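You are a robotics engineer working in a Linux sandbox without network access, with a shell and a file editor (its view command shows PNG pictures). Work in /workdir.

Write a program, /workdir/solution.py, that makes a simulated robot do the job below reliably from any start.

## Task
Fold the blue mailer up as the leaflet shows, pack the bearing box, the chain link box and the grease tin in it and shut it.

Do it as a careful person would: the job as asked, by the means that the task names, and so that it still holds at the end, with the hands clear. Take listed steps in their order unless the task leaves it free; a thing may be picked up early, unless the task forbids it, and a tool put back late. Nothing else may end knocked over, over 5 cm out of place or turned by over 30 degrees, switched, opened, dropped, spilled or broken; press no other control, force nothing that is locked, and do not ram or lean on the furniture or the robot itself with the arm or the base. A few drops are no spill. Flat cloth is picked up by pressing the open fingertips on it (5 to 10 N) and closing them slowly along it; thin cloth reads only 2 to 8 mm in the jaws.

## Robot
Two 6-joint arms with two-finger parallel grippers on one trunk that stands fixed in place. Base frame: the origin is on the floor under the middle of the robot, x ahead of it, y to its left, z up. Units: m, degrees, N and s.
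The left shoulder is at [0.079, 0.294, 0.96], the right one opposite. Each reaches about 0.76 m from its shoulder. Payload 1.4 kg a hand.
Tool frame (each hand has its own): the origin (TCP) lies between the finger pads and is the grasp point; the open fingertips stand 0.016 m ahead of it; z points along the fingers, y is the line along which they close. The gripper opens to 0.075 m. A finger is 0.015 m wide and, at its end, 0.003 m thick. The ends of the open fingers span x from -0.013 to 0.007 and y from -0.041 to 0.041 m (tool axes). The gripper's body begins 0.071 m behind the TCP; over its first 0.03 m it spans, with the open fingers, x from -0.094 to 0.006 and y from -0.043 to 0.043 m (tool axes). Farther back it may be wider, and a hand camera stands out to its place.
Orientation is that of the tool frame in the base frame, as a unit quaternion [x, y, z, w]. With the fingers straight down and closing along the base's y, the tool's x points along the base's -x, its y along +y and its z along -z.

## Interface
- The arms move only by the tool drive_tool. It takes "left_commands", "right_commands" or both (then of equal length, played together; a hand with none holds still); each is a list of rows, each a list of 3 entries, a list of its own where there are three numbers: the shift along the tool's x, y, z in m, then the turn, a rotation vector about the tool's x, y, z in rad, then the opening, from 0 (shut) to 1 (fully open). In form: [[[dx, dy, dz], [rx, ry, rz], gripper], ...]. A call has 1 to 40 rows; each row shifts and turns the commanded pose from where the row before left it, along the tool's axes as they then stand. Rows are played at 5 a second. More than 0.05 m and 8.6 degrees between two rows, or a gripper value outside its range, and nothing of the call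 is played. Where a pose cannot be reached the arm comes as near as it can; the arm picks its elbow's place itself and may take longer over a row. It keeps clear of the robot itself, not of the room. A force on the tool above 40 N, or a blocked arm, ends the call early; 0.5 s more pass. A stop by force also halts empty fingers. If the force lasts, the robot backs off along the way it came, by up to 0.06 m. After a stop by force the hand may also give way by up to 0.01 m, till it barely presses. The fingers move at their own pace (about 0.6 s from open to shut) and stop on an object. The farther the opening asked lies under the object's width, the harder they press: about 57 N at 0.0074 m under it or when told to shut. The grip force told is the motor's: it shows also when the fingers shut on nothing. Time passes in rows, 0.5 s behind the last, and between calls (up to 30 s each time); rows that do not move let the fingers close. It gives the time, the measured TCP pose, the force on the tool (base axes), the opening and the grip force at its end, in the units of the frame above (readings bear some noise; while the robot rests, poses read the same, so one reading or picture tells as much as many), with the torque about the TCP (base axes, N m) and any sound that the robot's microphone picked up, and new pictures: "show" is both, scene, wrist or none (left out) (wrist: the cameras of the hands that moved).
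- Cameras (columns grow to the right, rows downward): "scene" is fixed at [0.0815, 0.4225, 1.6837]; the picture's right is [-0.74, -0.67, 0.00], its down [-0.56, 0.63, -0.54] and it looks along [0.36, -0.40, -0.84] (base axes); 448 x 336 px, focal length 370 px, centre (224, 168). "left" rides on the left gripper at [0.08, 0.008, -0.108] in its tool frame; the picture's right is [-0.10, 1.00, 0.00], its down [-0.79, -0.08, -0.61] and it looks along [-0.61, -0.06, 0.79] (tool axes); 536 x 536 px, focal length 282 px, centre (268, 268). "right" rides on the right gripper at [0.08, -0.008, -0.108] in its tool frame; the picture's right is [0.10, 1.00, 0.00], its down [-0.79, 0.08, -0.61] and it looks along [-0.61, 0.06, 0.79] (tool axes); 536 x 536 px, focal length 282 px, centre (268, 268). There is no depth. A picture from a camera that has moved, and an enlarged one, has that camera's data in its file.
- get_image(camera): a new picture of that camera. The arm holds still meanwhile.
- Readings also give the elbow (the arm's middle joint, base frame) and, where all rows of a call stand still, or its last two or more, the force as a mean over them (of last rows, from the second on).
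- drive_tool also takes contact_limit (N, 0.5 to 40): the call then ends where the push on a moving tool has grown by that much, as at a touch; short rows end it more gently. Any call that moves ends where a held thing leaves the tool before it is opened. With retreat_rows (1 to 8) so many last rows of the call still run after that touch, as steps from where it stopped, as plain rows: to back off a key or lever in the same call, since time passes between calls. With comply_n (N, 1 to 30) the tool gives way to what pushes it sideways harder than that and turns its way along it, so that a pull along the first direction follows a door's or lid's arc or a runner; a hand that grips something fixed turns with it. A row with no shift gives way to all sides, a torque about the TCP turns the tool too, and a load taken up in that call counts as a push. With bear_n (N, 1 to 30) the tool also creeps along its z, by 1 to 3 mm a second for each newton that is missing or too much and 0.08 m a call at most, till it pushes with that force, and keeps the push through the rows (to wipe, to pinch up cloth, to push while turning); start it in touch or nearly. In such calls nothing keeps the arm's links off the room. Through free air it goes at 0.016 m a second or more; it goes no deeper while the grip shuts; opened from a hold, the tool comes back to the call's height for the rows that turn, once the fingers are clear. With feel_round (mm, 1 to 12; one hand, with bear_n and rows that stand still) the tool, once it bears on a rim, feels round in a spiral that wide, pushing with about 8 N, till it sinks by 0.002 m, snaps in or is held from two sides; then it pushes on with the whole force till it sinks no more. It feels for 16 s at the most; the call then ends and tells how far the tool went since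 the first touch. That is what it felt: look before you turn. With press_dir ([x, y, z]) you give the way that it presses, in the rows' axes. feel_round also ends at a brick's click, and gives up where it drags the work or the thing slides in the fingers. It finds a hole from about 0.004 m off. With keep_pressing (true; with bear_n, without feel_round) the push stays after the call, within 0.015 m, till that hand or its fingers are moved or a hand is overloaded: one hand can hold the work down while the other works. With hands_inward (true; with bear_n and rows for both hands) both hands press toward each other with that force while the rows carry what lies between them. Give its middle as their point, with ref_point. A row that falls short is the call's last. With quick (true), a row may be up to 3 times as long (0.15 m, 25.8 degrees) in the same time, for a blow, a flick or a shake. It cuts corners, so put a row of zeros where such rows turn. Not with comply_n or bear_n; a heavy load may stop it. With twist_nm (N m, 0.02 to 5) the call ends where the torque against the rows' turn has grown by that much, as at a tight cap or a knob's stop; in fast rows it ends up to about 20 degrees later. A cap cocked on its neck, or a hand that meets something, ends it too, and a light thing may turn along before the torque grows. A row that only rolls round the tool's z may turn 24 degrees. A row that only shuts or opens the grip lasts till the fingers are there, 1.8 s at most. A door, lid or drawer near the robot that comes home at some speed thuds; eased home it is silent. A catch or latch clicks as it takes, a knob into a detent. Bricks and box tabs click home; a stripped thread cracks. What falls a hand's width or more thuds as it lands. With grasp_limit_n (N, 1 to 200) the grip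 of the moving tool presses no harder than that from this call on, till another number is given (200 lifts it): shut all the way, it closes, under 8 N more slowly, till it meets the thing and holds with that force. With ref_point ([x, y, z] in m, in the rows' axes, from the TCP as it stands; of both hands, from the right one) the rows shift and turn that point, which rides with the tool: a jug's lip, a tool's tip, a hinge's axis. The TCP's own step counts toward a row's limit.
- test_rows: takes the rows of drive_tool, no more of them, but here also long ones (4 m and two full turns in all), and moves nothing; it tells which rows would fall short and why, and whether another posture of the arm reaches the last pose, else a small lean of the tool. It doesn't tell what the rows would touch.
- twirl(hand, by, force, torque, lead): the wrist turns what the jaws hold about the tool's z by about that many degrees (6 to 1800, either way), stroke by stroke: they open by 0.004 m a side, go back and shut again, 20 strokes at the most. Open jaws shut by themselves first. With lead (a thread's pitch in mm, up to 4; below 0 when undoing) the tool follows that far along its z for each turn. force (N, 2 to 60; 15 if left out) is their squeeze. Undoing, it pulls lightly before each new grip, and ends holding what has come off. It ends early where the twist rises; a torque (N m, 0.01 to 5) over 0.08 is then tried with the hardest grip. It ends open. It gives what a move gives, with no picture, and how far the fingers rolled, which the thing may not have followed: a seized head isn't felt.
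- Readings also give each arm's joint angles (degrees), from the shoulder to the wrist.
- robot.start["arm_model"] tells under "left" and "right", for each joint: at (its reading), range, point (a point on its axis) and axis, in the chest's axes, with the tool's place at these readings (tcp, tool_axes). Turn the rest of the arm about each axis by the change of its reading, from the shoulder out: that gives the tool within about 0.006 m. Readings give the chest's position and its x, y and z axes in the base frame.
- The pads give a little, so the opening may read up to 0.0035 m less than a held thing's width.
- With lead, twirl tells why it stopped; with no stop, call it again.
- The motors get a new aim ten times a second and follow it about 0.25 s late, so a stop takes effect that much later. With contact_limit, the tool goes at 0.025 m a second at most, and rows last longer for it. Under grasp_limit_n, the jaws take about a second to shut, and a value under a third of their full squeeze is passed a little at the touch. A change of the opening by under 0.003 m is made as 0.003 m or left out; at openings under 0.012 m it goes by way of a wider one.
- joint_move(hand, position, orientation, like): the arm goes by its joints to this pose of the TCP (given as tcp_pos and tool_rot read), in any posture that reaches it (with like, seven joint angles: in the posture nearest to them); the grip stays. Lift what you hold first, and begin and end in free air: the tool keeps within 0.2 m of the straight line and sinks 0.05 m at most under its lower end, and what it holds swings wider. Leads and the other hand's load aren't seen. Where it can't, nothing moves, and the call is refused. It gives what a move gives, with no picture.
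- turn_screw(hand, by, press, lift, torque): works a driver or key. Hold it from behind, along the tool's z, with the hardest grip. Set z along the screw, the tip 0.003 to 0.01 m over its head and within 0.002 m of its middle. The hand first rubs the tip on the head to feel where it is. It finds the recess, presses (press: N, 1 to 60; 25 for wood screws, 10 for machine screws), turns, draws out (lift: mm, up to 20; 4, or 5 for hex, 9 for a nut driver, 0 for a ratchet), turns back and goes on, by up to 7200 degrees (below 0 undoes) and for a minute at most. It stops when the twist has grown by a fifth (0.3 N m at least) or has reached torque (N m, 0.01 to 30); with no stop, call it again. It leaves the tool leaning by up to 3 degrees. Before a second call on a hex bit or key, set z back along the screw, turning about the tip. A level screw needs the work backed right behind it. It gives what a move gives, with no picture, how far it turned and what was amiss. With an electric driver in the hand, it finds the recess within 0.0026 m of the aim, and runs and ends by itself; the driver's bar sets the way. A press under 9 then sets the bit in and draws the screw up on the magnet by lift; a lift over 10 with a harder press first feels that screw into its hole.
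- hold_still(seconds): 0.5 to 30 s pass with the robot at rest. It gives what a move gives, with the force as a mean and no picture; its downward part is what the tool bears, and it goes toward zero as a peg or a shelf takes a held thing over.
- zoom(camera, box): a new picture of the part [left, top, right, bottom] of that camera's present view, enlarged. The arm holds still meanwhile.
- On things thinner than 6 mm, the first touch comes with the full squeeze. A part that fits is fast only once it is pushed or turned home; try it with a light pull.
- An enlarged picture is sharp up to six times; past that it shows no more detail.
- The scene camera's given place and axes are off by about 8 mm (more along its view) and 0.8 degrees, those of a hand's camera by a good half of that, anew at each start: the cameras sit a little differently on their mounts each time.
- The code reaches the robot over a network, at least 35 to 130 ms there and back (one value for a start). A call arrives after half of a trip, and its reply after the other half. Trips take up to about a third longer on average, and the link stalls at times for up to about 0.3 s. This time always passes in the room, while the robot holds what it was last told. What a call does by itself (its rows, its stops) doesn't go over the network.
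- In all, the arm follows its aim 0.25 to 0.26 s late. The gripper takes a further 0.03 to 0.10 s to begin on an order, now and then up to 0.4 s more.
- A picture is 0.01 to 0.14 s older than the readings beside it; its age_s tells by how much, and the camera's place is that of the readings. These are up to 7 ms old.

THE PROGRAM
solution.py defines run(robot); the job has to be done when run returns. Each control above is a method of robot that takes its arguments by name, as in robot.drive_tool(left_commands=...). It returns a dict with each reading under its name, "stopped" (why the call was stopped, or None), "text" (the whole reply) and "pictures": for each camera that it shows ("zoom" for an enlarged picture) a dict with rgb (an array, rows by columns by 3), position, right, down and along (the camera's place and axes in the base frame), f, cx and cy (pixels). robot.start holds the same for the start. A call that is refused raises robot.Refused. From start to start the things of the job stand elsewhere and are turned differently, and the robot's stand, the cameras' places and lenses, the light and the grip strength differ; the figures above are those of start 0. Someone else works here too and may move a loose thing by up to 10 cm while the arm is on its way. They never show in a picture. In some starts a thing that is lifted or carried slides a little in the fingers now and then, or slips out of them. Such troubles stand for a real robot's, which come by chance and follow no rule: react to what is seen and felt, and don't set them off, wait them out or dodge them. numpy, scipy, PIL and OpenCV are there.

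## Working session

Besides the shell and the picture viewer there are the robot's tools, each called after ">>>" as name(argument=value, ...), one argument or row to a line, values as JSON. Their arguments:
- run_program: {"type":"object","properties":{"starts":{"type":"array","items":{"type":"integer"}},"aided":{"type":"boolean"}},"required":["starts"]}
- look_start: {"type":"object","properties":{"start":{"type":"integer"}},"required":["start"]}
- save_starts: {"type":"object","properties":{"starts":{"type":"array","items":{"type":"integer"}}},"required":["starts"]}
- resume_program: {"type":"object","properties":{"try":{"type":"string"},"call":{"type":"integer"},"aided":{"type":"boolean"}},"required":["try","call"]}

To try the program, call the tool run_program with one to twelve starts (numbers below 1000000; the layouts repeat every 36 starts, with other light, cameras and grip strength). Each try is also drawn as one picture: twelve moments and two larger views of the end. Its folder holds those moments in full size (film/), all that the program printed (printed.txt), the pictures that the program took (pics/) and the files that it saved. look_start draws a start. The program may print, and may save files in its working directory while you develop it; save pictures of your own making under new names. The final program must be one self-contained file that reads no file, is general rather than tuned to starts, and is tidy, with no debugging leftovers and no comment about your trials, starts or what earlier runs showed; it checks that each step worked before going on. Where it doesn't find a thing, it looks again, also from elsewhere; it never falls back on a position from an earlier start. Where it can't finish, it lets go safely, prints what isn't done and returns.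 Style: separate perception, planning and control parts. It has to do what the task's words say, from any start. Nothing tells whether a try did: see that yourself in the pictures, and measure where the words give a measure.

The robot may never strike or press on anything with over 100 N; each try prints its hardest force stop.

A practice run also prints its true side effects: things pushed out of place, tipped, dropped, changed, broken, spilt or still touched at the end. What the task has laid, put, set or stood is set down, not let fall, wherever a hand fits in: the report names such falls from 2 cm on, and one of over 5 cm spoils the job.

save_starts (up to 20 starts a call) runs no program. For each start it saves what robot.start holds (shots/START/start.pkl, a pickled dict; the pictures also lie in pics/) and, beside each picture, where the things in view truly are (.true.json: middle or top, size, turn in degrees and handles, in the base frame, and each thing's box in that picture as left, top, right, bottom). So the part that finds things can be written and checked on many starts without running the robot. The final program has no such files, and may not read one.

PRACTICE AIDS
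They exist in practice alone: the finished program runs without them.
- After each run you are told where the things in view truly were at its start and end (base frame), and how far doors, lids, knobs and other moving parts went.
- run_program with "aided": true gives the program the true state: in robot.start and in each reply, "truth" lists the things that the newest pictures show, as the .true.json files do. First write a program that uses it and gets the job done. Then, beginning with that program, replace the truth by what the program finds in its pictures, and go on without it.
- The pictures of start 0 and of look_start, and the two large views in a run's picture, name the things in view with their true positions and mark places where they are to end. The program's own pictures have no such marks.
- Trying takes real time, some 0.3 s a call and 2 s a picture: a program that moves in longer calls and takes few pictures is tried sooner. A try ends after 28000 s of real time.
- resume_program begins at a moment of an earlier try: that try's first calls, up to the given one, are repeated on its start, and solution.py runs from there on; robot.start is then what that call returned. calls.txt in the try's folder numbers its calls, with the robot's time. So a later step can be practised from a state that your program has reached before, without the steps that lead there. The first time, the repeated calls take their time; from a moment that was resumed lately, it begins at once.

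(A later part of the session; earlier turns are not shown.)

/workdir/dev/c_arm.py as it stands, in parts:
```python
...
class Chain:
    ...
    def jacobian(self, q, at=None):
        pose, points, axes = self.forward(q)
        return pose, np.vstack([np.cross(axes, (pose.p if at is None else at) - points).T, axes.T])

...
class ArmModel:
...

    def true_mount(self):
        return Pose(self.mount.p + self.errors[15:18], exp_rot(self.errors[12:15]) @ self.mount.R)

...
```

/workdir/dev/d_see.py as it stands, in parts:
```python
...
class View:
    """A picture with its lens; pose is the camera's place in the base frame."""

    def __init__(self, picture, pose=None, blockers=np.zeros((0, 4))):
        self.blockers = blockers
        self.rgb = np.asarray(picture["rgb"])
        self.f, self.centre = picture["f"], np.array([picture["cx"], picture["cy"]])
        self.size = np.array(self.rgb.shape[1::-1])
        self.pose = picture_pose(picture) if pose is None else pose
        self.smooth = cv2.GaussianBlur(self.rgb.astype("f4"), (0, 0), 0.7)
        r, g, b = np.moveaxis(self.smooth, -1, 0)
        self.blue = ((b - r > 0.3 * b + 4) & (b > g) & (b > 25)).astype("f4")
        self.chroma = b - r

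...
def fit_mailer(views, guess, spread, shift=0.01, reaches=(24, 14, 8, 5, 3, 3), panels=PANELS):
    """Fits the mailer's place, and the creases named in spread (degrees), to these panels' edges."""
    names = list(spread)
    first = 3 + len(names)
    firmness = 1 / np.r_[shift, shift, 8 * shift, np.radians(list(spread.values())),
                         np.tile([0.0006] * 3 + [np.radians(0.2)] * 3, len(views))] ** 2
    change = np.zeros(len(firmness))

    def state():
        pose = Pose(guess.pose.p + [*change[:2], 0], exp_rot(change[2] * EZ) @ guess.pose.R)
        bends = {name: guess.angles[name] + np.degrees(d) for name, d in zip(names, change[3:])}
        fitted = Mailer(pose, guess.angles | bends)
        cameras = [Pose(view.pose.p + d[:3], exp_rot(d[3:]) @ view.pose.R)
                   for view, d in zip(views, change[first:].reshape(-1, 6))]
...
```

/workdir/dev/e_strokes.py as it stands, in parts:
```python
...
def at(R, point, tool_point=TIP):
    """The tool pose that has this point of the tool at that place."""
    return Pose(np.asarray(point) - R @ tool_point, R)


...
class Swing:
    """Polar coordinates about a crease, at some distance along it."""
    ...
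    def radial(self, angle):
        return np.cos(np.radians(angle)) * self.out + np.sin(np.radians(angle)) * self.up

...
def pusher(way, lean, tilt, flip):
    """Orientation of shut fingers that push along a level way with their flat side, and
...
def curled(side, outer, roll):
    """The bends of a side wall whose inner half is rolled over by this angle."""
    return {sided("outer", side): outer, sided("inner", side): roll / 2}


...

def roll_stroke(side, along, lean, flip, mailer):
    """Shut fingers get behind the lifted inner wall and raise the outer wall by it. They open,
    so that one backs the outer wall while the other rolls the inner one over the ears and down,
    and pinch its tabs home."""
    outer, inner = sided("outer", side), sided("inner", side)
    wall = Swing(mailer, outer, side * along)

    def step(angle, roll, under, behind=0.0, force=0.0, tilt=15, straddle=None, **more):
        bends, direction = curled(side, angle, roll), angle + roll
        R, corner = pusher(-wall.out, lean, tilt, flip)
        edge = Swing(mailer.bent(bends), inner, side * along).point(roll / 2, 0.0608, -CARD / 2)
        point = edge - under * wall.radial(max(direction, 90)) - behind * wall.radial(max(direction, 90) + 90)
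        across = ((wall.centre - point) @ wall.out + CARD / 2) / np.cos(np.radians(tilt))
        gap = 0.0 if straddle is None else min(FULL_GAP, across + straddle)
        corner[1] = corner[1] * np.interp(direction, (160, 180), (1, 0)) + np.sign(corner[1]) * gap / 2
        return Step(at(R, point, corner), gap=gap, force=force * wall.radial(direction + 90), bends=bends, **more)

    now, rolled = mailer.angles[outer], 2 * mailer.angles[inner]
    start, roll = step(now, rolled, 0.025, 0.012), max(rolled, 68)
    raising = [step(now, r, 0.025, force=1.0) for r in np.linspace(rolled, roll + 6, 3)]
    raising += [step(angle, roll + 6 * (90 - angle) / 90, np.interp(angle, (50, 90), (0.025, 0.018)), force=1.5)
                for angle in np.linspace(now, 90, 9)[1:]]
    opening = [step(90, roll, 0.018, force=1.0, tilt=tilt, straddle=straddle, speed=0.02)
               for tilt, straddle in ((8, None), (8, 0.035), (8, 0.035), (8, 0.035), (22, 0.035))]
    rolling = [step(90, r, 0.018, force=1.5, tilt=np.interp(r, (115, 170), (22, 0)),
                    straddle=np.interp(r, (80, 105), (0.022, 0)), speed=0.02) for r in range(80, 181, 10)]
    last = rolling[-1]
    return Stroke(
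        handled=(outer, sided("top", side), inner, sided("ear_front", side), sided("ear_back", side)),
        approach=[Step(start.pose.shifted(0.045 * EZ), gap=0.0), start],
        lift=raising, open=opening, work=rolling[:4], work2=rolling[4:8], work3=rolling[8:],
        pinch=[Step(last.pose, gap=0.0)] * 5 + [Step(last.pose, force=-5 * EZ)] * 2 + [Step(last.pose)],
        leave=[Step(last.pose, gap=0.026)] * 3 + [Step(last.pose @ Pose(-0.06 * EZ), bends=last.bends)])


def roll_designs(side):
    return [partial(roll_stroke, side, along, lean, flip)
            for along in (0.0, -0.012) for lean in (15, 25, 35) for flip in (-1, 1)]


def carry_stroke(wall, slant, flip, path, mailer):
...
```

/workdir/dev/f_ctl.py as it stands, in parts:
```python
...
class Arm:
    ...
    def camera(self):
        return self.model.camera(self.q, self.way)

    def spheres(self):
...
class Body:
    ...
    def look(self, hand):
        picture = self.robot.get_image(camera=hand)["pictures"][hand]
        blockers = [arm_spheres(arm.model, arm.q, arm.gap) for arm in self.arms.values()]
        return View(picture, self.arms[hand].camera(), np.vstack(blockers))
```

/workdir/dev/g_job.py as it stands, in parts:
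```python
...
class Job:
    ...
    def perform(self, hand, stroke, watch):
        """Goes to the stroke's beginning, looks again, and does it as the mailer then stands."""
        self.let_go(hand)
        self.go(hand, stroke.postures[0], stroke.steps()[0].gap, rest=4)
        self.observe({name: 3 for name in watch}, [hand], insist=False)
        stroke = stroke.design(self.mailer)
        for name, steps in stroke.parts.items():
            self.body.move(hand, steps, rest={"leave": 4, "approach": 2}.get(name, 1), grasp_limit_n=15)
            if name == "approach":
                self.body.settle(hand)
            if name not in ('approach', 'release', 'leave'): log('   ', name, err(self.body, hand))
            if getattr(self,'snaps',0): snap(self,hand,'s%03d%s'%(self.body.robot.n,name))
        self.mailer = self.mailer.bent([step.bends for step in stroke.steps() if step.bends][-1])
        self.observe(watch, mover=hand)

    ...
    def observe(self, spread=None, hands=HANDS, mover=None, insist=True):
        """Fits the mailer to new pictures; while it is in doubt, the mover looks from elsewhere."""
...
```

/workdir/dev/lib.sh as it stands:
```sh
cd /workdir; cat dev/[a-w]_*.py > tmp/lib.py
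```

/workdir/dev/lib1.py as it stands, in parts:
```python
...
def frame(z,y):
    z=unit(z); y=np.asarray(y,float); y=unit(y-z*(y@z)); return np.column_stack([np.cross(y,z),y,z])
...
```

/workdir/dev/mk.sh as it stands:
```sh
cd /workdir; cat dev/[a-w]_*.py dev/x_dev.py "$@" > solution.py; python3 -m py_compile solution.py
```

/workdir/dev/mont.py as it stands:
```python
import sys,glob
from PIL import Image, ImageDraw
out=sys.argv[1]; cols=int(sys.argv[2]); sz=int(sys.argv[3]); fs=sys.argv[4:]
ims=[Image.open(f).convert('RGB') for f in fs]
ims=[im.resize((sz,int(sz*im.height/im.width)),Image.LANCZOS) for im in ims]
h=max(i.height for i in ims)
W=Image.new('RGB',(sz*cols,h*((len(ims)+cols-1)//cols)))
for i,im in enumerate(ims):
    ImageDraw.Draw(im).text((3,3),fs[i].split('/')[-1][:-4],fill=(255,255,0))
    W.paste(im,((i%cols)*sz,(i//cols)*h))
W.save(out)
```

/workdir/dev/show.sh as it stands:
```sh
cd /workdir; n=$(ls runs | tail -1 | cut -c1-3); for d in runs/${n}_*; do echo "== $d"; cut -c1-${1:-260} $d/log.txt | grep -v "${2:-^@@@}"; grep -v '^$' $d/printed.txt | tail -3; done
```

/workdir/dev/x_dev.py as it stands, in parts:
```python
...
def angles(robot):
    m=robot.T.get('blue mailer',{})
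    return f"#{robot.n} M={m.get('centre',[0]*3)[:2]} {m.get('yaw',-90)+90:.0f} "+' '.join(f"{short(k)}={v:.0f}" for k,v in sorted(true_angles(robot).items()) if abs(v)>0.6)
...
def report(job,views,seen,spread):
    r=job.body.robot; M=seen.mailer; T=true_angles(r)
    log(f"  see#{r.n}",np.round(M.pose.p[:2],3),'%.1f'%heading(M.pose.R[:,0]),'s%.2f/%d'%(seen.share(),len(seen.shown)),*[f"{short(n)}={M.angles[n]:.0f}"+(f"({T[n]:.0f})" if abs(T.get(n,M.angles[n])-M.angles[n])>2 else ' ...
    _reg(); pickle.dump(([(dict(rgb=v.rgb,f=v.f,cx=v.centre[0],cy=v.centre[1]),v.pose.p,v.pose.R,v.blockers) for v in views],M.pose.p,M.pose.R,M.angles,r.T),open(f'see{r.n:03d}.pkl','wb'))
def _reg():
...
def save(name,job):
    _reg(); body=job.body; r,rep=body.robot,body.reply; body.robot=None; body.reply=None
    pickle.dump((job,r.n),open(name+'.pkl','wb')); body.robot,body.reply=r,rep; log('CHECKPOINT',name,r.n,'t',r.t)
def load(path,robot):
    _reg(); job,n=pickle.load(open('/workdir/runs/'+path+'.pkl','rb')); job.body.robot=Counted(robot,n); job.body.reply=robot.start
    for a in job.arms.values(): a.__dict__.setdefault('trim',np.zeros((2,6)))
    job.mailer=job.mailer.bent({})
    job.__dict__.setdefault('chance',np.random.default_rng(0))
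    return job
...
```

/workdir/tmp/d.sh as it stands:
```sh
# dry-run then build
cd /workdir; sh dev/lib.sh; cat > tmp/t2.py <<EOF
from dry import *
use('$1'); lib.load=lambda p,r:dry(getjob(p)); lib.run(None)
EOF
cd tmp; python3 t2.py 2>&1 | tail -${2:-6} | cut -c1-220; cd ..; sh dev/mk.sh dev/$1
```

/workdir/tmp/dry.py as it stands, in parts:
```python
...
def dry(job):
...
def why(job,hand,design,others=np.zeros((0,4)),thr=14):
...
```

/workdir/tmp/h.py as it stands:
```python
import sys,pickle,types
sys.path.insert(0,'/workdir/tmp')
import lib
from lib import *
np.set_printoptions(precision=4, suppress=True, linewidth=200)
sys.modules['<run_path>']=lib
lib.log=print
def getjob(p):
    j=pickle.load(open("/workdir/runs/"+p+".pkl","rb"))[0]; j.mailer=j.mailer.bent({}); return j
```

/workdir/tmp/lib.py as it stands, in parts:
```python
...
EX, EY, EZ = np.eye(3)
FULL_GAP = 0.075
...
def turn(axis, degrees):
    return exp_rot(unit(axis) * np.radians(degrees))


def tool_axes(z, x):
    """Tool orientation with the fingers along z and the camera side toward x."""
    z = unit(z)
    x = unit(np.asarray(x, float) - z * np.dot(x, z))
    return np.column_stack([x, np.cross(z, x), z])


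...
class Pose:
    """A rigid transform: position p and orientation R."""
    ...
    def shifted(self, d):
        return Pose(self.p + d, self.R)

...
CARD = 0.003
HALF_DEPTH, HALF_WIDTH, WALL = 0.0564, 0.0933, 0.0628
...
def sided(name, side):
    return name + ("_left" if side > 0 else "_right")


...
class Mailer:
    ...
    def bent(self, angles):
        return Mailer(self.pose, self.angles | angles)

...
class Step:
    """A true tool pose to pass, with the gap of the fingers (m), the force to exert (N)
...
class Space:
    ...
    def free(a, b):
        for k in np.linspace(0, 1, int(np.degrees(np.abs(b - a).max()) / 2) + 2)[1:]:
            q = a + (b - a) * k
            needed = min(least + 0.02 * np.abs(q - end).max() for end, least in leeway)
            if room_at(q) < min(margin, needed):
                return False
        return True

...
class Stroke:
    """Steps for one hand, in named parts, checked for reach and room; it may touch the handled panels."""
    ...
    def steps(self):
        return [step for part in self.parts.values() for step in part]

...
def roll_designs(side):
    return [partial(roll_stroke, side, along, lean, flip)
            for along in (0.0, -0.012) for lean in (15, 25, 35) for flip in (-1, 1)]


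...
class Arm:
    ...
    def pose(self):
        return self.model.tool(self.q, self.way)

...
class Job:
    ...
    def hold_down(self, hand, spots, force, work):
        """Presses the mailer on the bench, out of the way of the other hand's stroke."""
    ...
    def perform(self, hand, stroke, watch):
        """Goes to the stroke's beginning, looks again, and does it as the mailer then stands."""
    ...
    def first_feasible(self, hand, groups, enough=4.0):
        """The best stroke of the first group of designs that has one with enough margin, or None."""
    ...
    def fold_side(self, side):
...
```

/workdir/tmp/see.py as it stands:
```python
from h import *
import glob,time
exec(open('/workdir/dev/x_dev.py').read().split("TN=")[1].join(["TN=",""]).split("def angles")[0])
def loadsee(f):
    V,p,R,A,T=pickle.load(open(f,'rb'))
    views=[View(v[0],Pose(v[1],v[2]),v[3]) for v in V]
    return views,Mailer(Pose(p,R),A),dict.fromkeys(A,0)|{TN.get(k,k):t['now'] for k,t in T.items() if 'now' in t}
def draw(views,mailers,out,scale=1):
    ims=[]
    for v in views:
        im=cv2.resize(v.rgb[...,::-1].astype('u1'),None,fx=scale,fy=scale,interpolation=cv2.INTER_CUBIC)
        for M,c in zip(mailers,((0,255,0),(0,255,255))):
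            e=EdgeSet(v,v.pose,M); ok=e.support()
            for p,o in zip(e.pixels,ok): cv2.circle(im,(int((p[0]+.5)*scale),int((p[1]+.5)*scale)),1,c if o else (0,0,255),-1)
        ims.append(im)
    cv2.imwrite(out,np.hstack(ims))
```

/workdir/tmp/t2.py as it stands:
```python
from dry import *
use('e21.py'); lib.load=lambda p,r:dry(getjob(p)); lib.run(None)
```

View /workdir/tmp/m.png

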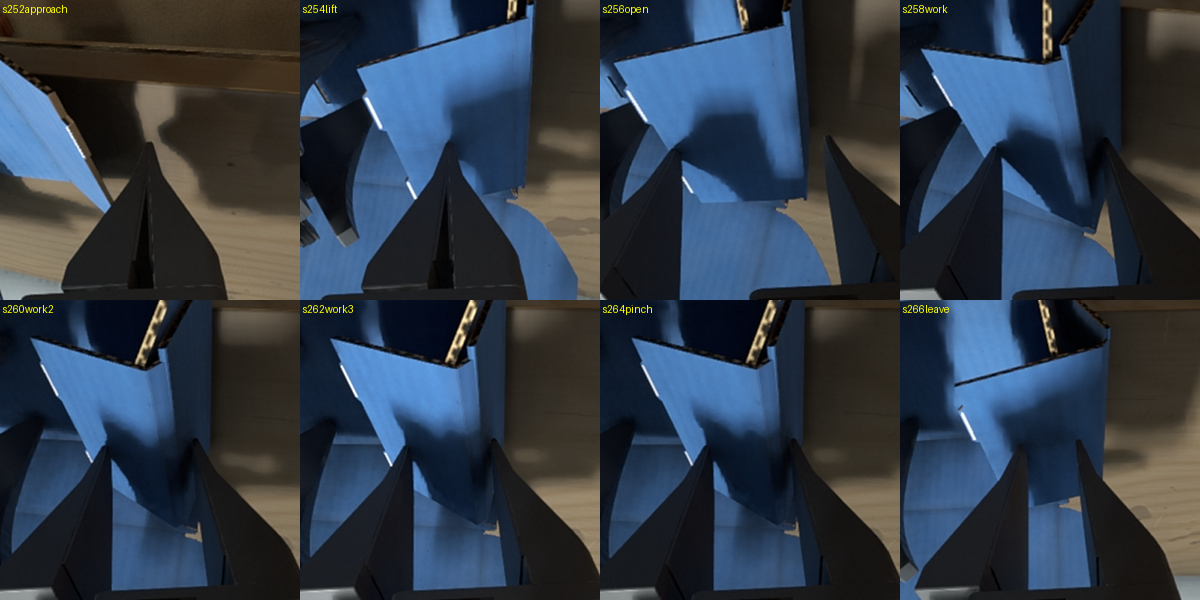

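```bash
cd /workdir; python3 - <<'E'
p='dev/e_strokes.py'; s=open(p).read()
a=s.index("def roll_stroke"); b=s.index("def roll_designs")
s=s[:a]+'''def roll_stroke(side, along, lean, flip, mailer):
    """Shut fingers get behind the lifted inner wall and raise the outer wall by it. They open,
    so that one backs the outer wall while the other rolls the inner one over the ears and down,
    and pinch its tabs home."""
    outer, inner = sided("outer", side), sided("inner", side)
    wall = Swing(mailer, outer, side * along)

    def step(angle, roll, under, tilt, behind=0.0, force=1.0, straddle=None, **more):
        bends, direction = curled(side, angle, roll), angle + roll
        R, corner = pusher(-wall.out, lean, tilt, flip)
        edge = Swing(mailer.bent(bends), inner, side * along).point(roll / 2, 0.0608, -CARD / 2)
        face = max(direction, 105 - tilt)
        point = edge - under * wall.radial(face) - behind * wall.radial(face + 90)
        corner[1] *= np.interp(direction + tilt, (170, 195), (1, 1e-3))
        gap = 0.0
        if straddle is not None:
            tip = at(R, point, corner) @ (corner * [1, 0, 1])
            across = np.sign(corner[1]) * R[:, 1] @ wall.radial(angle + 90)
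            gap = min(FULL_GAP, ((tip - wall.centre) @ wall.radial(angle + 90) + CARD / 2) / across + straddle)
        corner[1] += np.sign(corner[1]) * gap / 2
        return Step(at(R, point, corner), gap=gap, force=force * wall.radial(direction + 90), bends=bends, **more)

    now, rolled = mailer.angles[outer], 2 * mailer.angles[inner]
    start, roll = step(now, rolled, 0.025, 30, behind=0.012, force=0), max(rolled + 10, 56)
    raising = [step(now, r, 0.025, 30) for r in np.linspace(rolled, roll, 3)]
    raising += [step(angle, roll, 0.025, 30, force=1.5) for angle in np.linspace(now, 84, 9)[1:]]
    steep = np.interp(roll, (56, 90), (46, 25))
    opening = [step(84, roll, 0.025, tilt, straddle=straddle, speed=0.02)
               for tilt, straddle in ((steep - 22, None), *[(steep - 22, 0.02)] * 3, (steep, 0.015), (steep, 0.0))]
    rolling = [step(np.interp(r, (110, 170), (86, 90)), r, np.interp(r, (60, 120), (0.025, 0.018)),
                    np.interp(r, (56, 90, 120, 170), (46, 27, 18, 0)), straddle=0.0, speed=0.02)
               for r in np.linspace(roll + 8, 180, 12)]
    last = rolling[-1]
    return Stroke(
        handled=(outer, sided("top", side), inner, sided("ear_front", side), sided("ear_back", side)),
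        approach=[Step(start.pose @ Pose(-0.045 * EZ), gap=0.0), start],
        lift=raising, open=opening, work=rolling[:4], work2=rolling[4:8], work3=rolling[8:],
        pinch=[Step(last.pose, gap=0.0)] * 5 + [Step(last.pose, force=-5 * EZ)] * 2 + [Step(last.pose)],
        leave=[Step(last.pose, gap=0.026)] * 3 + [Step(last.pose @ Pose(-0.06 * EZ), bends=last.bends)])


def upright_stroke(wall, side, slant, flip, mailer):
    """Pinches a folded ear from above, draws the wall upright by it and lets it back gently."""
    ear, outward = sided("ear_" + wall, side), 1 if wall == "back" else -1
    z = turn(EZ, -side * outward * slant) @ (-side * EY)
    grip = Pose([outward * (HALF_DEPTH + 0.043), side * 0.12, -CARD / 2], tool_axes(z, flip * np.cross(EZ, z)))

    def held(angle, **more):
        return Step(mailer.bent({wall: angle}).panels[ear] @ grip, bends={wall: angle}, **more)

    start, last = held(mailer.angles[wall]), held(81, speed=0.01)
    return Stroke(
        handled=(ear,),
        approach=[Step(start.pose @ Pose(-0.05 * EZ), gap=0.024), start],
        grasp=[Step(start.pose, gap=0.008), Step(start.pose, gap=0.0), Step(start.pose)],
        work=[held(angle, speed=0.02) for angle in (80, 88, 95, 88)] + [last],
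        leave=[Step(last.pose, gap=0.02)] * 3 + [Step(last.pose @ Pose(-0.05 * EZ), bends={wall: 80})])


def upright_designs(wall, side):
    slants = (55, 45, 35) if wall == "back" else (100, 115, 85)
    return [partial(upright_stroke, wall, side, slant, flip) for slant in slants for flip in (1, -1)]


'''+s[b:]
open(p,'w').write(s)
E
cat > dev/e23.py <<'E'
@guarded
def run(robot):
    job=load('038_start0/s244',robot)
    spots = [(x, -y) for y in (25, 40, 55) for x in (0, -8)]
    for wall in ('back','front'):
        stroke=job.first_feasible('left',[upright_designs(wall,1)])
        job.hold_down('right',spots,14,stroke)
        job.perform('left',stroke,{wall:8,sided('ear_'+wall,1):6})
    job.fold_side(1)
E
sh tmp/d.sh e23.py 8
```

```text
Traceback (most recent call last):
  File "/workdir/tmp/t2.py", line 2, in <module>
    use('e23.py'); lib.load=lambda p,r:dry(getjob(p)); lib.run(None)
                                                       ~~~~~~~^^^^^^
  File "<string>", line 6, in run
  File "/workdir/tmp/lib.py", line 1768, in first_feasible
    raise JobFailed(f"the {hand} hand has no room to work")
lib.JobFailed: the left hand has no room to work
```

```bash
cd /workdir/tmp; cat > t.py <<'E'
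from dry import *
job=dry(getjob('038_start0/s244'))
for w in ('back','front'):
  for d in upright_designs(w,1):
    s=d(job.mailer); R=s.steps()[1].pose.R; print(R[:,2].round(2),R[:,0].round(2),end=' ')
    why(job,'left',d,thr=8)
E
python3 t.py | cut -c1-260
```

```text
[ 0.2  -0.03 -0.98] [0.98 0.01 0.2 ] ('back', 1, 55, 1) approach0:IK[-4, 3, 139, 25, 90, -123] approach1:IK[-4, 14, 141, 12, 90, -123] work0:IK[-4, 14, 158, -19, 90, -123] work1:IK[-4, 22, 165, -42, 90, -123] work2:IK[-4, 36, 170, -68, 90, -123] work4:IK[-4, 1
[ 0.2  -0.03 -0.98] [-0.98 -0.01 -0.2 ] ('back', 1, 55, -1) approach1:wing_left[-68,10,-50]=-3 grasp0:wing_left[-68,10,-50]=-2 grasp1:lid[-68,-10,-50]=-2
[ 0.36 -0.02 -0.93] [0.93 0.02 0.36] ('back', 1, 45, 1) approach0:IK[-5, -2, 152, 7, 89, -123] approach1:IK[-4, 14, 151, -8, 89, -123] work0:IK[-4, 23, 165, -45, 89, -123] work1:IK[-4, 40, 170, -74, 89, -123] work2:IK[0, 62, 172, -96, 98, -123] work4:IK[-4, 25
[ 0.36 -0.02 -0.93] [-0.93 -0.02 -0.36] ('back', 1, 45, -1) 
[ 0.52 -0.02 -0.85] [0.85 0.02 0.52] ('back', 1, 35, 1) approach0:IK[-5, -2, 163, -15, 88, -123] approach1:IK[-5, 18, 160, -31, 88, -123] work0:IK[-5, 41, 169, -77, 88, -123] work1:IK[5, 68, 175, -96, 106, -123] work2:IK[68, 102, 181, -95, 149, -112] work3:IK[
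[ 0.52 -0.02 -0.85] [-0.85 -0.02 -0.52] ('back', 1, 35, -1) work2:roomlink3=-4
[ 0.47  0.06 -0.88] [0.86 0.2  0.47] ('front', 1, 100, 1) approach0:IK[2, -30, 175, 6, 96, -123] approach1:IK[1, 4, 175, -29, 96, -123] work0:IK[0, 1, 166, -9, 95, -123] work1:IK[0, 4, 158, 5, 94, -123] work2:IK[-1, 8, 150, 16, 94, -123] work4:IK[0, 2, 165, -7
[ 0.47  0.06 -0.88] [-0.86 -0.2  -0.47] ('front', 1, 100, -1) approach0:room[88,0,-116]=-8
[ 0.68  0.11 -0.73] [0.71 0.18 0.68] ('front', 1, 115, 1) approach0:IK[3, -23, 181, -32, 96, -123] approach1:IK[6, 54, 181, -96, 103, -123] work0:IK[3, 20, 179, -55, 100, -123] work1:IK[2, 9, 171, -28, 98, -123] work2:IK[2, 7, 164, -12, 97, -123] work4:IK[3, 1
[ 0.68  0.11 -0.73] [-0.71 -0.18 -0.68] ('front', 1, 115, -1) approach0:room[88,0,-116]=-14 approach1:room[88,0,-116]=5 leave3:room[88,0,-116]=-9
[ 0.23  0.   -0.97] [0.95 0.21 0.23] ('front', 1, 85, 1) approach0:IK[-2, -18, 158, 25, 92, -123] approach1:IK[-2, -1, 162, 5, 92, -123] work0:IK[-2, 4, 152, 18, 91, -123] work1:IK[-2, 10, 142, 29, 91, -123] work2:IK[-3, 17, 134, 38, 91, -123] work4:IK[-2, 5, 
[ 0.23  0.   -0.97] [-0.95 -0.21 -0.23] ('front', 1, 85, -1) work2:ear_back_left[-43,-7,-33]=2
```

```bash
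cd /workdir; python3 - <<'E'
p='dev/e_strokes.py'; s=open(p).read()
s=s.replace("grip = Pose([outward * (HALF_DEPTH + 0.043), side * 0.12, -CARD / 2]","grip = Pose([outward * (HALF_DEPTH + 0.046), side * (0.114 + outward * 0.006), -CARD / 2]")
s=s.replace("else (100, 115, 85)","else (90, 82, 100, 115)")
open(p,'w').write(s)
E
sh tmp/d.sh e23.py 8
```

```text
Traceback (most recent call last):
  File "/workdir/tmp/t2.py", line 2, in <module>
    use('e23.py'); lib.load=lambda p,r:dry(getjob(p)); lib.run(None)
                                                       ~~~~~~~^^^^^^
  File "<string>", line 6, in run
  File "/workdir/tmp/lib.py", line 1768, in first_feasible
    raise JobFailed(f"the {hand} hand has no room to work")
lib.JobFailed: the left hand has no room to work
```

```bash
cd /workdir/tmp; sed -i 's/for d in upright_designs(w,1):/for d in upright_designs(w,1)[1::2]:/; s/thr=8/thr=10/' t.py; python3 t.py | cut -c1-260
```

```text
[ 0.2  -0.03 -0.98] [-0.98 -0.01 -0.2 ] ('back', 1, 55, -1) approach1:wing_left[-68,10,-50]=-4
[ 0.36 -0.02 -0.93] [-0.93 -0.02 -0.36] ('back', 1, 45, -1) approach1:wing_left[-68,10,-50]=10
[ 0.52 -0.02 -0.85] [-0.85 -0.02 -0.52] ('back', 1, 35, -1) work2:roomlink3=-3
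[ 0.31  0.02 -0.95] [-0.93 -0.21 -0.31] ('front', 1, 90, -1) approach0:room[88,0,-116]=0
[ 0.18 -0.01 -0.98] [-0.96 -0.21 -0.18] ('front', 1, 82, -1) work2:lidlink0=7
[ 0.47  0.06 -0.88] [-0.86 -0.2  -0.47] ('front', 1, 100, -1) approach0:room[88,0,-116]=-14 approach1:room[88,0,-116]=4 leave3:room[88,0,-116]=7
[ 0.68  0.11 -0.73] [-0.71 -0.18 -0.68] ('front', 1, 115, -1) approach0:room[88,0,-116]=-14 approach1:room[88,0,-116]=-7 grasp0:front[1,-5,-19]=10 grasp1:front[1,-5,-19]=9 work0:room[88,0,-116]=5 work4:room[88,0,-116]=7
```

```bash
cd /workdir; sh tmp/d.sh e23.py 14 | head -6; cd tmp; cat >> t.py <<'E'
job.mailer=job.mailer.bent({'back':80})
for d in upright_designs('front',1)[1::2]: why(job,'left',d,thr=10)
E
python3 t.py | cut -c1-260 | tail -4
```

```text
plan left upright_stroke back 1 45 -1 m10
hold right (array([-0.008, -0.055,  0.   ]), (40, -25, 0)) 10.9
Traceback (most recent call last):
  File "/workdir/tmp/t2.py", line 2, in <module>
    use('e23.py'); lib.load=lambda p,r:dry(getjob(p)); lib.run(None)
                                                       ~~~~~~~^^^^^^
('front', 1, 90, -1) approach0:room[88,0,-116]=0 work1:tucklink0=10 work2:tucklink0=-14
('front', 1, 82, -1) work1:tucklink0=-9 work2:tucklink0=-23
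('front', 1, 100, -1) approach0:room[88,0,-116]=-14 approach1:room[88,0,-116]=4 leave3:room[88,0,-116]=7
('front', 1, 115, -1) approach0:room[88,0,-116]=-14 approach1:room[88,0,-116]=-7 grasp0:front[1,-5,-19]=10 grasp1:front[1,-5,-19]=9 work0:room[88,0,-116]=5 work4:room[88,0,-116]=7
```

```bash
cd /workdir; sed -i "s/for wall in ('back','front')/for wall in ('front','back')/" dev/e23.py; sh tmp/d.sh e23.py 14 | head -9
```

```text
plan left upright_stroke front 1 82 -1 m7
hold right (array([ 0.  , -0.04,  0.  ]), (40, 50, 0)) 12.7
plan left upright_stroke back 1 45 -1 m10
hold right (array([ 0.   , -0.055,  0.   ]), (40, -25, 0)) 6.0
Traceback (most recent call last):
  File "/workdir/tmp/t2.py", line 2, in <module>
    use('e23.py'); lib.load=lambda p,r:dry(getjob(p)); lib.run(None)
                                                       ~~~~~~~^^^^^^
  File "<string>", line 9, in run
```

```bash
cd /workdir; sh tmp/d.sh e23.py 14 | tail -5; cd tmp; cat > t.py <<'E'
from dry import *
job=dry(getjob('038_start0/s244'))
job.mailer=job.mailer.bent({'back':80,'front':80})
for d in roll_designs(1)[::2]: why(job,'left',d,thr=10)
E
python3 t.py | cut -c1-260
```

```text
  File "/workdir/tmp/lib.py", line 1822, in fold_side
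    stroke = self.first_feasible(hand, [roll_designs(side)])
  File "/workdir/tmp/lib.py", line 1768, in first_feasible
    raise JobFailed(f"the {hand} hand has no room to work")
lib.JobFailed: the left hand has no room to work
(1, 0.0, 15, -1) approach0:roomlink0=-4 work1:wing_left[-68,10,-50]=9 work2:wing_left[-68,10,-50]=8 work20:wing_left[-77,28,-88]=10 work21:wing_left[-77,28,-88]=9 work31:tucklink0=8 work32:tucklink0=6
(1, 0.0, 25, -1) approach0:roomlink0=-3
(1, 0.0, 35, -1) approach0:roomlink0=-3
(1, -0.012, 15, -1) approach0:roomlink0=-3
(1, -0.012, 25, -1) approach0:roomlink0=-3
(1, -0.012, 35, -1) approach0:roomlink0=-3 leave3:room[88,0,-116]=-2
```

```bash
cd /workdir; python3 - <<'E'
p='dev/e_strokes.py'; s=open(p).read()
s=s.replace("step(now, rolled, 0.025, 30, behind=0.012, force=0)","step(now, rolled, 0.025, 22, behind=0.012, force=0)")
s=s.replace("raising = [step(now, r, 0.025, 30)","raising = [step(now, r, 0.025, 22)")
s=s.replace("step(angle, roll, 0.025, 30, force=1.5)","step(angle, roll, 0.025, 26, force=1.5)")
s=s.replace("approach=[Step(start.pose @ Pose(-0.045 * EZ), gap=0.0), start],\n        lift","approach=[Step(start.pose.shifted(0.04 * EZ), gap=0.0), start],\n        lift")
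open(p,'w').write(s)
E
sh tmp/d.sh e23.py 14 | tail -5
```

```text
hold right (array([ 0.  , -0.04,  0.  ]), (40, 50, 0)) 12.7
plan left upright_stroke back 1 45 -1 m10
hold right (array([ 0.   , -0.055,  0.   ]), (40, -25, 0)) 6.0
plan left roll_stroke 1 0.0 25 -1 m17
hold right (array([ 0.   , -0.025,  0.   ]), (40, 25, 0)) 14.4
```

>>> resume_program(
  try="038_start0",
  call=244,
  aided=true,
)

```text
start 0: the program ran to its end; ended at 700 s after 54 calls; force stops 0; side effects: spares mailer is still touched; spares mailer left side is still touched; spares mailer left inner is still touched; picture: runs/043_start0/film.png
truly, at the start (base frame, m): blue mailer middle [0.488, 0.246, 0.741], turned -85.0 degrees; bearing box middle [0.511, -0.099, 0.752], turned -27.0 degrees; blue mailer inside top [0.492, 0.246, 0.743], turned -85.0 degrees; chain link box middle [0.473, -0.162, 0.752], turned -34.0 degrees; grease tin middle [0.436, -0.224, 0.753], turned -31.0 degrees; blue mailer front wall middle [0.401, 0.238, 0.741], turned to 0.0 degrees (shut 90.0, open 0.0); blue mailer right front ear middle [0.412, 0.124, 0.741], turned to -0.0 degrees (shut 90.0, open 0.0); blue mailer left front ear middle [0.392, 0.353, 0.741], turned to -0.0 degrees (shut 90.0, open 0.0); blue mailer right outer wall middle [0.499, 0.121, 0.741], turned to -0.0 degrees (shut 90.0, open 0.0); blue mailer right wall top middle [0.502, 0.087, 0.741], turned to 0.0 degrees (shut 90.0, open 0.0); blue mailer left outer wall middle [0.477, 0.37, 0.741], turned to -0.0 degrees (shut 90.0, open 0.0); blue mailer right inner wall middle [0.505, 0.053, 0.741], turned to 0.0 degrees (shut 90.0, open 0.0); blue mailer back wall middle [0.576, 0.254, 0.741],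 turned to -0.0 degrees (shut 90.0, open 0.0); blue mailer left wall top middle [0.474, 0.405, 0.741], turned to 0.0 degrees (shut 90.0, open 0.0); blue mailer right back ear middle [0.584, 0.139, 0.741], turned to 0.0 degrees (shut 90.0, open 0.0); blue mailer left inner wall middle [0.471, 0.439, 0.741], turned to 0.0 degrees (shut 90.0, open 0.0)
truly, at the end (base frame, m): blue mailer middle [0.383, 0.239, 0.741], turned -89.0 degrees; bearing box middle [0.511, -0.099, 0.752], turned -27.0 degrees; blue mailer inside top [0.387, 0.239, 0.743], turned -89.0 degrees; chain link box middle [0.473, -0.162, 0.752], turned -34.0 degrees; grease tin middle [0.436, -0.224, 0.753], turned -31.0 degrees; blue mailer left wall top middle [0.382, 0.336, 0.807], turned to 44.4 degrees (shut 90.0, open 0.0); blue mailer left inner wall middle [0.382, 0.306, 0.797], turned to 75.4 degrees (shut 90.0, open 0.0); blue mailer left outer wall middle [0.382, 0.335, 0.773], turned to 84.3 degrees (shut 90.0, open 0.0); blue mailer left front ear middle [0.343, 0.329, 0.776], turned to 87.8 degrees (shut 90.0, open 0.0); blue mailer left back ear middle [0.421, 0.33, 0.777], turned to 87.8 degrees (shut 90.0, open 0.0); blue mailer front wall middle [0.32, 0.238, 0.772], turned to 77.1 degrees (shut 90.0, open 0.0); blue mailer back wall middle [0.447, 0.24, 0.772], turned to 77.0 degrees (shut 90.0, open 0.0); blue mailer right outer wall middle [0.384, 0.114, 0.742], turned to 0.0 degrees (shut 90.0, open 0.0); blue mailer left lid wing middle [0.458, 0.344, 0.858], turned to 14.6 degrees (shut 90.0, open 0.0); blue mailer right front ear middle [0.32, 0.123, 0.771], turned to -1.0 degrees (shut 90.0, open 0.0); blue mailer right back ear middle [0.452, 0.125, 0.77], turned to -11.8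 degrees (shut 90.0, open 0.0)
truly, parts that move: blue mailer front wall turns from 90 (shut) to 0 (open) degrees: 0 at the start, 0 to 79.3 on the way, 77.1 at the end; blue mailer right front ear turns from 90 (shut) to 0 (open) degrees: -0 at the start, -1 to -0 on the way, -1 at the end; blue mailer left front ear turns from 90 (shut) to 0 (open) degrees: -0 at the start, -0 to 96.4 on the way, 87.8 at the end; blue mailer right outer wall turns from 90 (shut) to 0 (open) degrees: -0 at the start, -0.1 to -0 on the way, 0 at the end; blue mailer right wall top turns from 90 (shut) to 0 (open) degrees: 0 at the start, -0.1 to 0 on the way, -0.1 at the end; blue mailer left outer wall turns from 90 (shut) to 0 (open) degrees: -0 at the start, -0 to 89.2 on the way, 84.3 at the end; blue mailer right inner wall turns from 90 (shut) to 0 (open) degrees: 0 at the start, 0 to 0.2 on the way, 0.2 at the end; blue mailer back wall turns from 90 (shut) to 0 (open) degrees: -0 at the start, -0 to 79.5 on the way, 77 at the end
```

```bash
cd /workdir; sh dev/show.sh 200 'settle\|press_stroke\|^hold\|^snap'; python3 dev/mont.py tmp/m.png 4 300 runs/043_start0/s[0-9]*.png
```

```text
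== runs/043_start0
plan left upright_stroke front 1 82 -1 m7
      #245 M=[0.377, 0.239, 0.742] 5.0 t0
  see#251 [0.37  0.235] 4.2 s0.95/207 innerL=16(1) 
    grasp err [ 0  1 -1] F [-1 -1  3]
      #256 front=79
    work err [-2  1  0] F [2 0 0]
  see#261 [0.368 0.235] 4.3 s0.87/305 front=79 efL=81 innerL=16(1) 
plan left upright_stroke back 1 45 -1 m10
      #265 front=76
  see#267 [0.37  0.236] 4.4 s0.88/159 front=78(76) innerL=16(1) 
    grasp err [ 2  0 -1] F [-2  1  1]
      #272 back=79
    work err [3 0 0] F [-2  1  0]
  see#277 [0.364 0.236] 3.8 s0.78/263 front=79(76) back=75(79) ebL=86 innerL=17(1) 
CHECKPOINT s277 277 t 651.0
plan left roll_stroke 1 0.0 15 -1 m17
  see#283 [0.372 0.236] 4.7 s0.90/175 front=79(75) innerL=16(1) 
      #286 efL=85 innerL=9 outerL=77 topL=60
    lift err [-2 -1 -2] F [3 2 0]
      #288 outerL=85 topL=50
    open err [-2 -1 -4] F [ 2  3 -1]
      #290 ebL=92 efL=96 innerL=17 outerL=89 topL=68
    work err [-3  2  1] F [1 4 3]
      #292 ebL=89 efL=89 innerL=92 topL=52 wingL=7 M=[0.379, 0.239, 0.741] 3.0 t0
    work2 err [ 8 12  8] F [0 6 8]
      #294 innerL=104 lid=-12 topL=47 wingL=32 M=[0.383, 0.239, 0.741] 1.0 t0
    work3 err [15  0 18] F [-6  3 20]
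    pinch err [17 -2 19] F [-6  2 19]
      #298 innerL=75 lid=1 outerL=84 topL=44 wingL=15
EXC JobFailed('stopped in row 9 (left hand): the held thing left the tool; the commanded pose is now the measured one') [('fold_side', 1824), ('perform', 1662), ('move', 1567), ('follow', 1559), ('_pl
```

View /workdir/tmp/m.png

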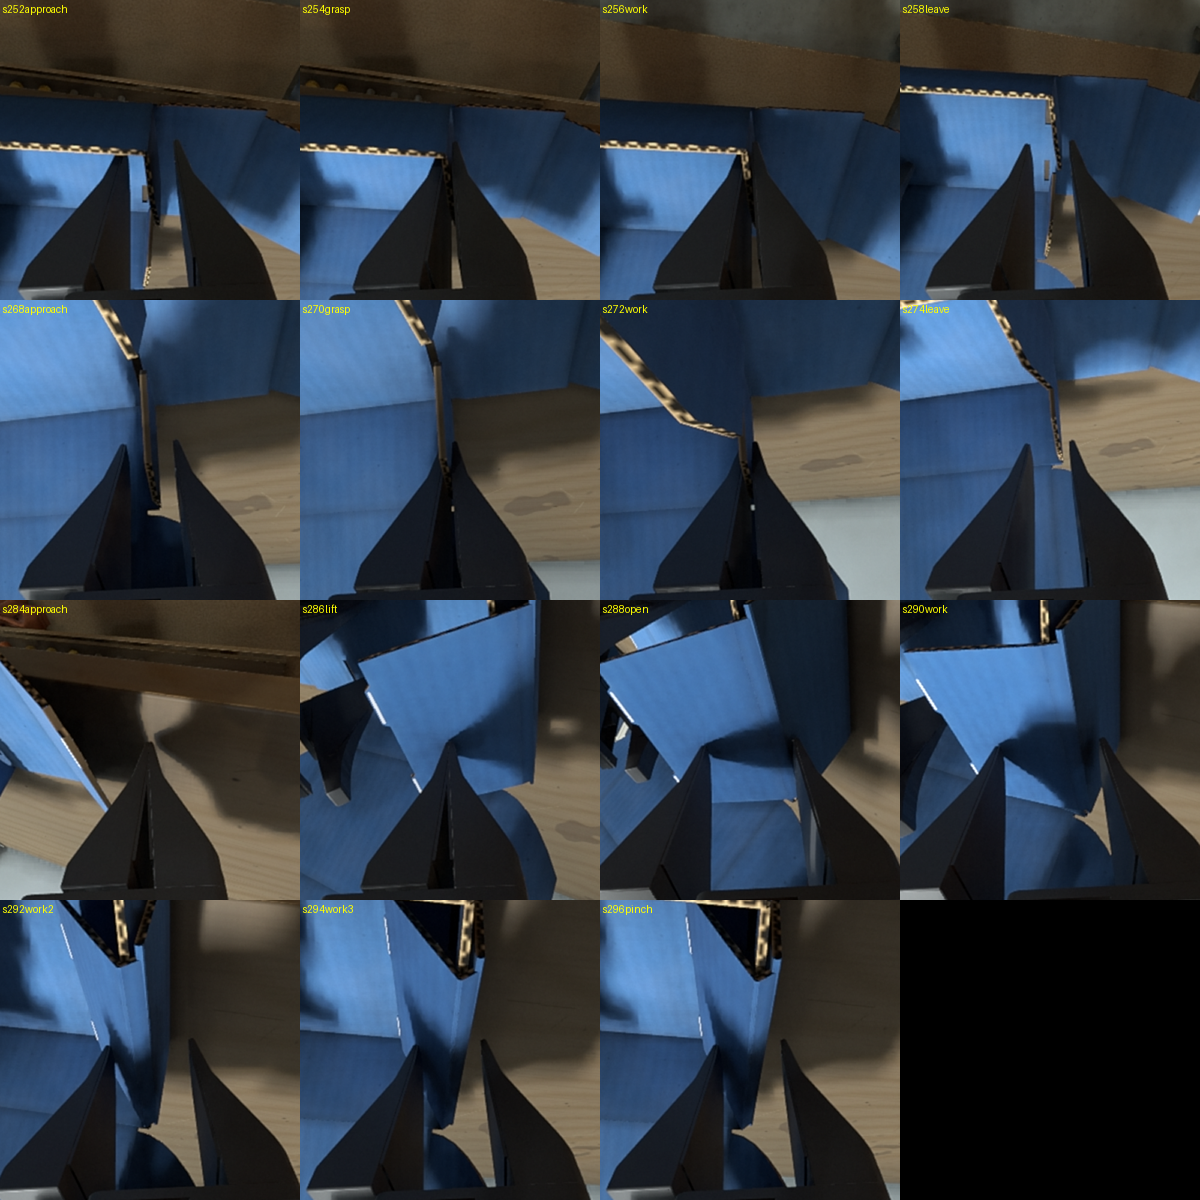

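```bash
cd /workdir; python3 - <<'E'
p='dev/e_strokes.py'; s=open(p).read()
s=s.replace("for along in (0.0, -0.012) for lean in (15, 25, 35) for flip in (-1, 1)]","for along in (-0.01, -0.018) for lean in (26, 32, 20) for flip in (-1, 1)]")
open(p,'w').write(s)
p='dev/c_arm.py'; s=open(p).read()
s=s.replace('''    def true_mount(self):''','''    def give(self, q, force):
        """How far the joints give, unseen by the motors, when the tool exerts this force."""
        return -self.errors[18:24] * (self.chain.jacobian(q)[1][:3].T @ force)

    def true_mount(self):''')
open(p,'w').write(s)
p='dev/f_ctl.py'; s=open(p).read()
s=s.replace('''        return self.model.camera(self.q, self.way)
''','''        return self.model.camera(self.q + self.model.give(self.q, self.force), self.way)
''')
s=s.replace("return View(picture, self.arms[hand].camera(), np.vstack(blockers))","return View(picture, self.arms[hand].camera(), np.vstack(blockers), 8 if self.arms[hand].force.any() else 1)")
open(p,'w').write(s)
p='dev/d_see.py'; s=open(p).read()
s=s.replace('''    """A picture with its lens; pose is the camera's place in the base frame."""

    def __init__(self, picture, pose=None, blockers=np.zeros((0, 4))):
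        self.blockers = blockers
''','''    """A picture with its lens; pose is the camera's place in the base frame, and slack says
    how many times less sure that is than for an arm that hangs free."""

    def __init__(self, picture, pose=None, blockers=np.zeros((0, 4)), slack=1):
        self.blockers, self.slack = blockers, slack
''')
s=s.replace("np.tile([0.0006] * 3 + [np.radians(0.2)] * 3, len(views))] ** 2","np.kron([view.slack for view in views], [0.0006] * 3 + [np.radians(0.2)] * 3)] ** 2")
open(p,'w').write(s)
p='dev/g_job.py'; s=open(p).read()
s=s.replace("grasp_limit_n=15","grasp_limit_n=25")
open(p,'w').write(s)
p='dev/x_dev.py'; s=open(p).read()
s=s.replace("v.pose.p,v.pose.R,v.blockers) for v","v.pose.p,v.pose.R,v.blockers,v.slack) for v")
open(p,'w').write(s)
E
sed -i 's/Pose(v\[1\],v\[2\]),v\[3\])/Pose(v[1],v[2]),*v[3:])/' tmp/see.py
cat > dev/e21.py <<'E'
@guarded
def run(robot):
    job=load('043_start0/s277',robot)
    job.observe({'back':5,'front':5})
    job.fold_side(1)
    save('c6',job)
E
sh tmp/d.sh e21.py 4
```

```text
plan left roll_stroke 1 -0.01 26 -1 m16
hold right (array([ 0.   , -0.025,  0.   ]), (40, 25, 0)) 15.7
```

>>> resume_program(
  try="043_start0",
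  call=277,
  aided=true,
)

```text
start 0: the program ran to its end; ended at 721 s after 30 calls; force stops 0; side effects: spares mailer is still touched; picture: runs/044_start0/film.png
truly, at the start (base frame, m): blue mailer middle [0.488, 0.246, 0.741], turned -85.0 degrees; bearing box middle [0.511, -0.099, 0.752], turned -27.0 degrees; blue mailer inside top [0.492, 0.246, 0.743], turned -85.0 degrees; chain link box middle [0.473, -0.162, 0.752], turned -34.0 degrees; grease tin middle [0.436, -0.224, 0.753], turned -31.0 degrees; blue mailer front wall middle [0.401, 0.238, 0.741], turned to 0.0 degrees (shut 90.0, open 0.0); blue mailer right front ear middle [0.412, 0.124, 0.741], turned to -0.0 degrees (shut 90.0, open 0.0); blue mailer left front ear middle [0.392, 0.353, 0.741], turned to -0.0 degrees (shut 90.0, open 0.0); blue mailer right outer wall middle [0.499, 0.121, 0.741], turned to -0.0 degrees (shut 90.0, open 0.0); blue mailer right wall top middle [0.502, 0.087, 0.741], turned to 0.0 degrees (shut 90.0, open 0.0); blue mailer left outer wall middle [0.477, 0.37, 0.741], turned to -0.0 degrees (shut 90.0, open 0.0); blue mailer right inner wall middle [0.505, 0.053, 0.741], turned to 0.0 degrees (shut 90.0, open 0.0); blue mailer back wall middle [0.576, 0.254, 0.741], turned to -0.0 degrees (shut 90.0, open 0.0); blue mailer left wall top middle [0.474, 0.405, 0.741], turned to 0.0 degrees (shut 90.0, open 0.0); blue mailer right back ear middle [0.584, 0.139, 0.741], turned to 0.0 degrees (shut 90.0, open 0.0); blue mailer left inner wall middle [0.471, 0.439, 0.741], turned to 0.0 degrees (shut 90.0, open 0.0)
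truly, at the end (base frame, m): blue mailer middle [0.377, 0.239, 0.741], turned -85.0 degrees; bearing box middle [0.511, -0.099, 0.752], turned -27.0 degrees; blue mailer inside top [0.381, 0.24, 0.743], turned -85.0 degrees; chain link box middle [0.473, -0.162, 0.752], turned -34.0 degrees; grease tin middle [0.436, -0.224, 0.753], turned -31.0 degrees; blue mailer back wall middle [0.439, 0.244, 0.773], turned to 79.9 degrees (shut 90.0, open 0.0); blue mailer front wall middle [0.315, 0.234, 0.772], turned to 78.7 degrees (shut 90.0, open 0.0); blue mailer right outer wall middle [0.388, 0.115, 0.742], turned to 0.0 degrees (shut 90.0, open 0.0); blue mailer right back ear middle [0.453, 0.131, 0.77], turned to -11.8 degrees (shut 90.0, open 0.0); blue mailer right front ear middle [0.324, 0.12, 0.771], turned to -1.0 degrees (shut 90.0, open 0.0); blue mailer left inner wall middle [0.369, 0.345, 0.812], turned to 66.5 degrees (shut 90.0, open 0.0); blue mailer left front ear middle [0.332, 0.329, 0.776], turned to 82.0 degrees (shut 90.0, open 0.0); blue mailer right wall top middle [0.39, 0.08, 0.742], turned to -0.1 degrees (shut 90.0, open 0.0); blue mailer lid middle [0.456, 0.246, 0.857], turned to -1.4 degrees (shut 90.0, open 0.0); blue mailer left back ear middle [0.407, 0.334, 0.776], turned to 86.0 degrees (shut 90.0, open 0.0); blue mailer left wall top middle [0.367, 0.372, 0.794], turned to 33.6 degrees (shut 90.0, open 0.0)
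truly, parts that move: blue mailer front wall turns from 90 (shut) to 0 (open) degrees: 0 at the start, 0 to 79.3 on the way, 78.7 at the end; blue mailer right front ear turns from 90 (shut) to 0 (open) degrees: -0 at the start, -1 to -0 on the way, -1 at the end; blue mailer left front ear turns from 90 (shut) to 0 (open) degrees: -0 at the start, -0 to 101 on the way, 82 at the end; blue mailer right outer wall turns from 90 (shut) to 0 (open) degrees: -0 at the start, -0.1 to -0 on the way, 0 at the end; blue mailer right wall top turns from 90 (shut) to 0 (open) degrees: 0 at the start, -0.1 to 0 on the way, -0.1 at the end; blue mailer left outer wall turns from 90 (shut) to 0 (open) degrees: -0 at the start, -0 to 91.7 on the way, 51.6 at the end; blue mailer right inner wall turns from 90 (shut) to 0 (open) degrees: 0 at the start, 0 to 0.2 on the way, 0.2 at the end; blue mailer back wall turns from 90 (shut) to 0 (open) degrees: -0 at the start, -0 to 79.9 on the way, 79.9 at the end
```

```bash
cd /workdir; sh dev/show.sh 200 'settle\|press_stroke\|^hold\|^snap'; python3 dev/mont.py tmp/m.png 4 260 $(ls runs/044_start0/s[0-9]*.png | tail -4)
```

```text
== runs/044_start0
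  see#279 [0.371 0.236] 4.2 s0.90/270 front=75 back=78 innerL=16(1) 
CHECKPOINT s279 279 t 651.4
plan left roll_stroke 1 -0.01 26 -1 m22
      #280 M=[0.377, 0.239, 0.742] 5.0 t0
  see#285 [0.372 0.235] 4.6 s0.93/158 innerL=16(1) 
      #288 efL=86 innerL=8 outerL=80 topL=58
    lift err [-2 -2 -2] F [2 3 0]
      #290 ebL=89 outerL=87 topL=48
    open err [-1 -2 -3] F [ 2  4 -2]
      #292 ebL=97 efL=101 innerL=23 outerL=92 topL=64
    work err [-3  0  0] F [2 2 3]
      #294 efL=97 innerL=83 topL=52
    work2 err [4 1 2] F [0 1 5]
      #296 ebL=89 efL=89 innerL=113 topL=47
    work3 err [ 7 -1  9] F [-6 -1 17]
      #298 innerL=116
    pinch err [ 7 -2  9] F [-5  1 13]
      #300 ebL=86 efL=84 front=79 innerL=70 outerL=68 topL=36
  see#303 [0.369 0.237] 4.1 s0.71/179 efL=81(84) outerL=69 innerL=52(70) 
      #304 innerL=67 outerL=52
  see#305 [0.37  0.236] 3.9 s0.74/315 outerL=132(52) innerL=130(67) ['outer_left', 'inner_left']
  see#307 [0.37  0.235] 4.0 s0.73/608 outerL=49(52) innerL=51(66) ['outer_left']
CHECKPOINT c6 307 t 721.0
```

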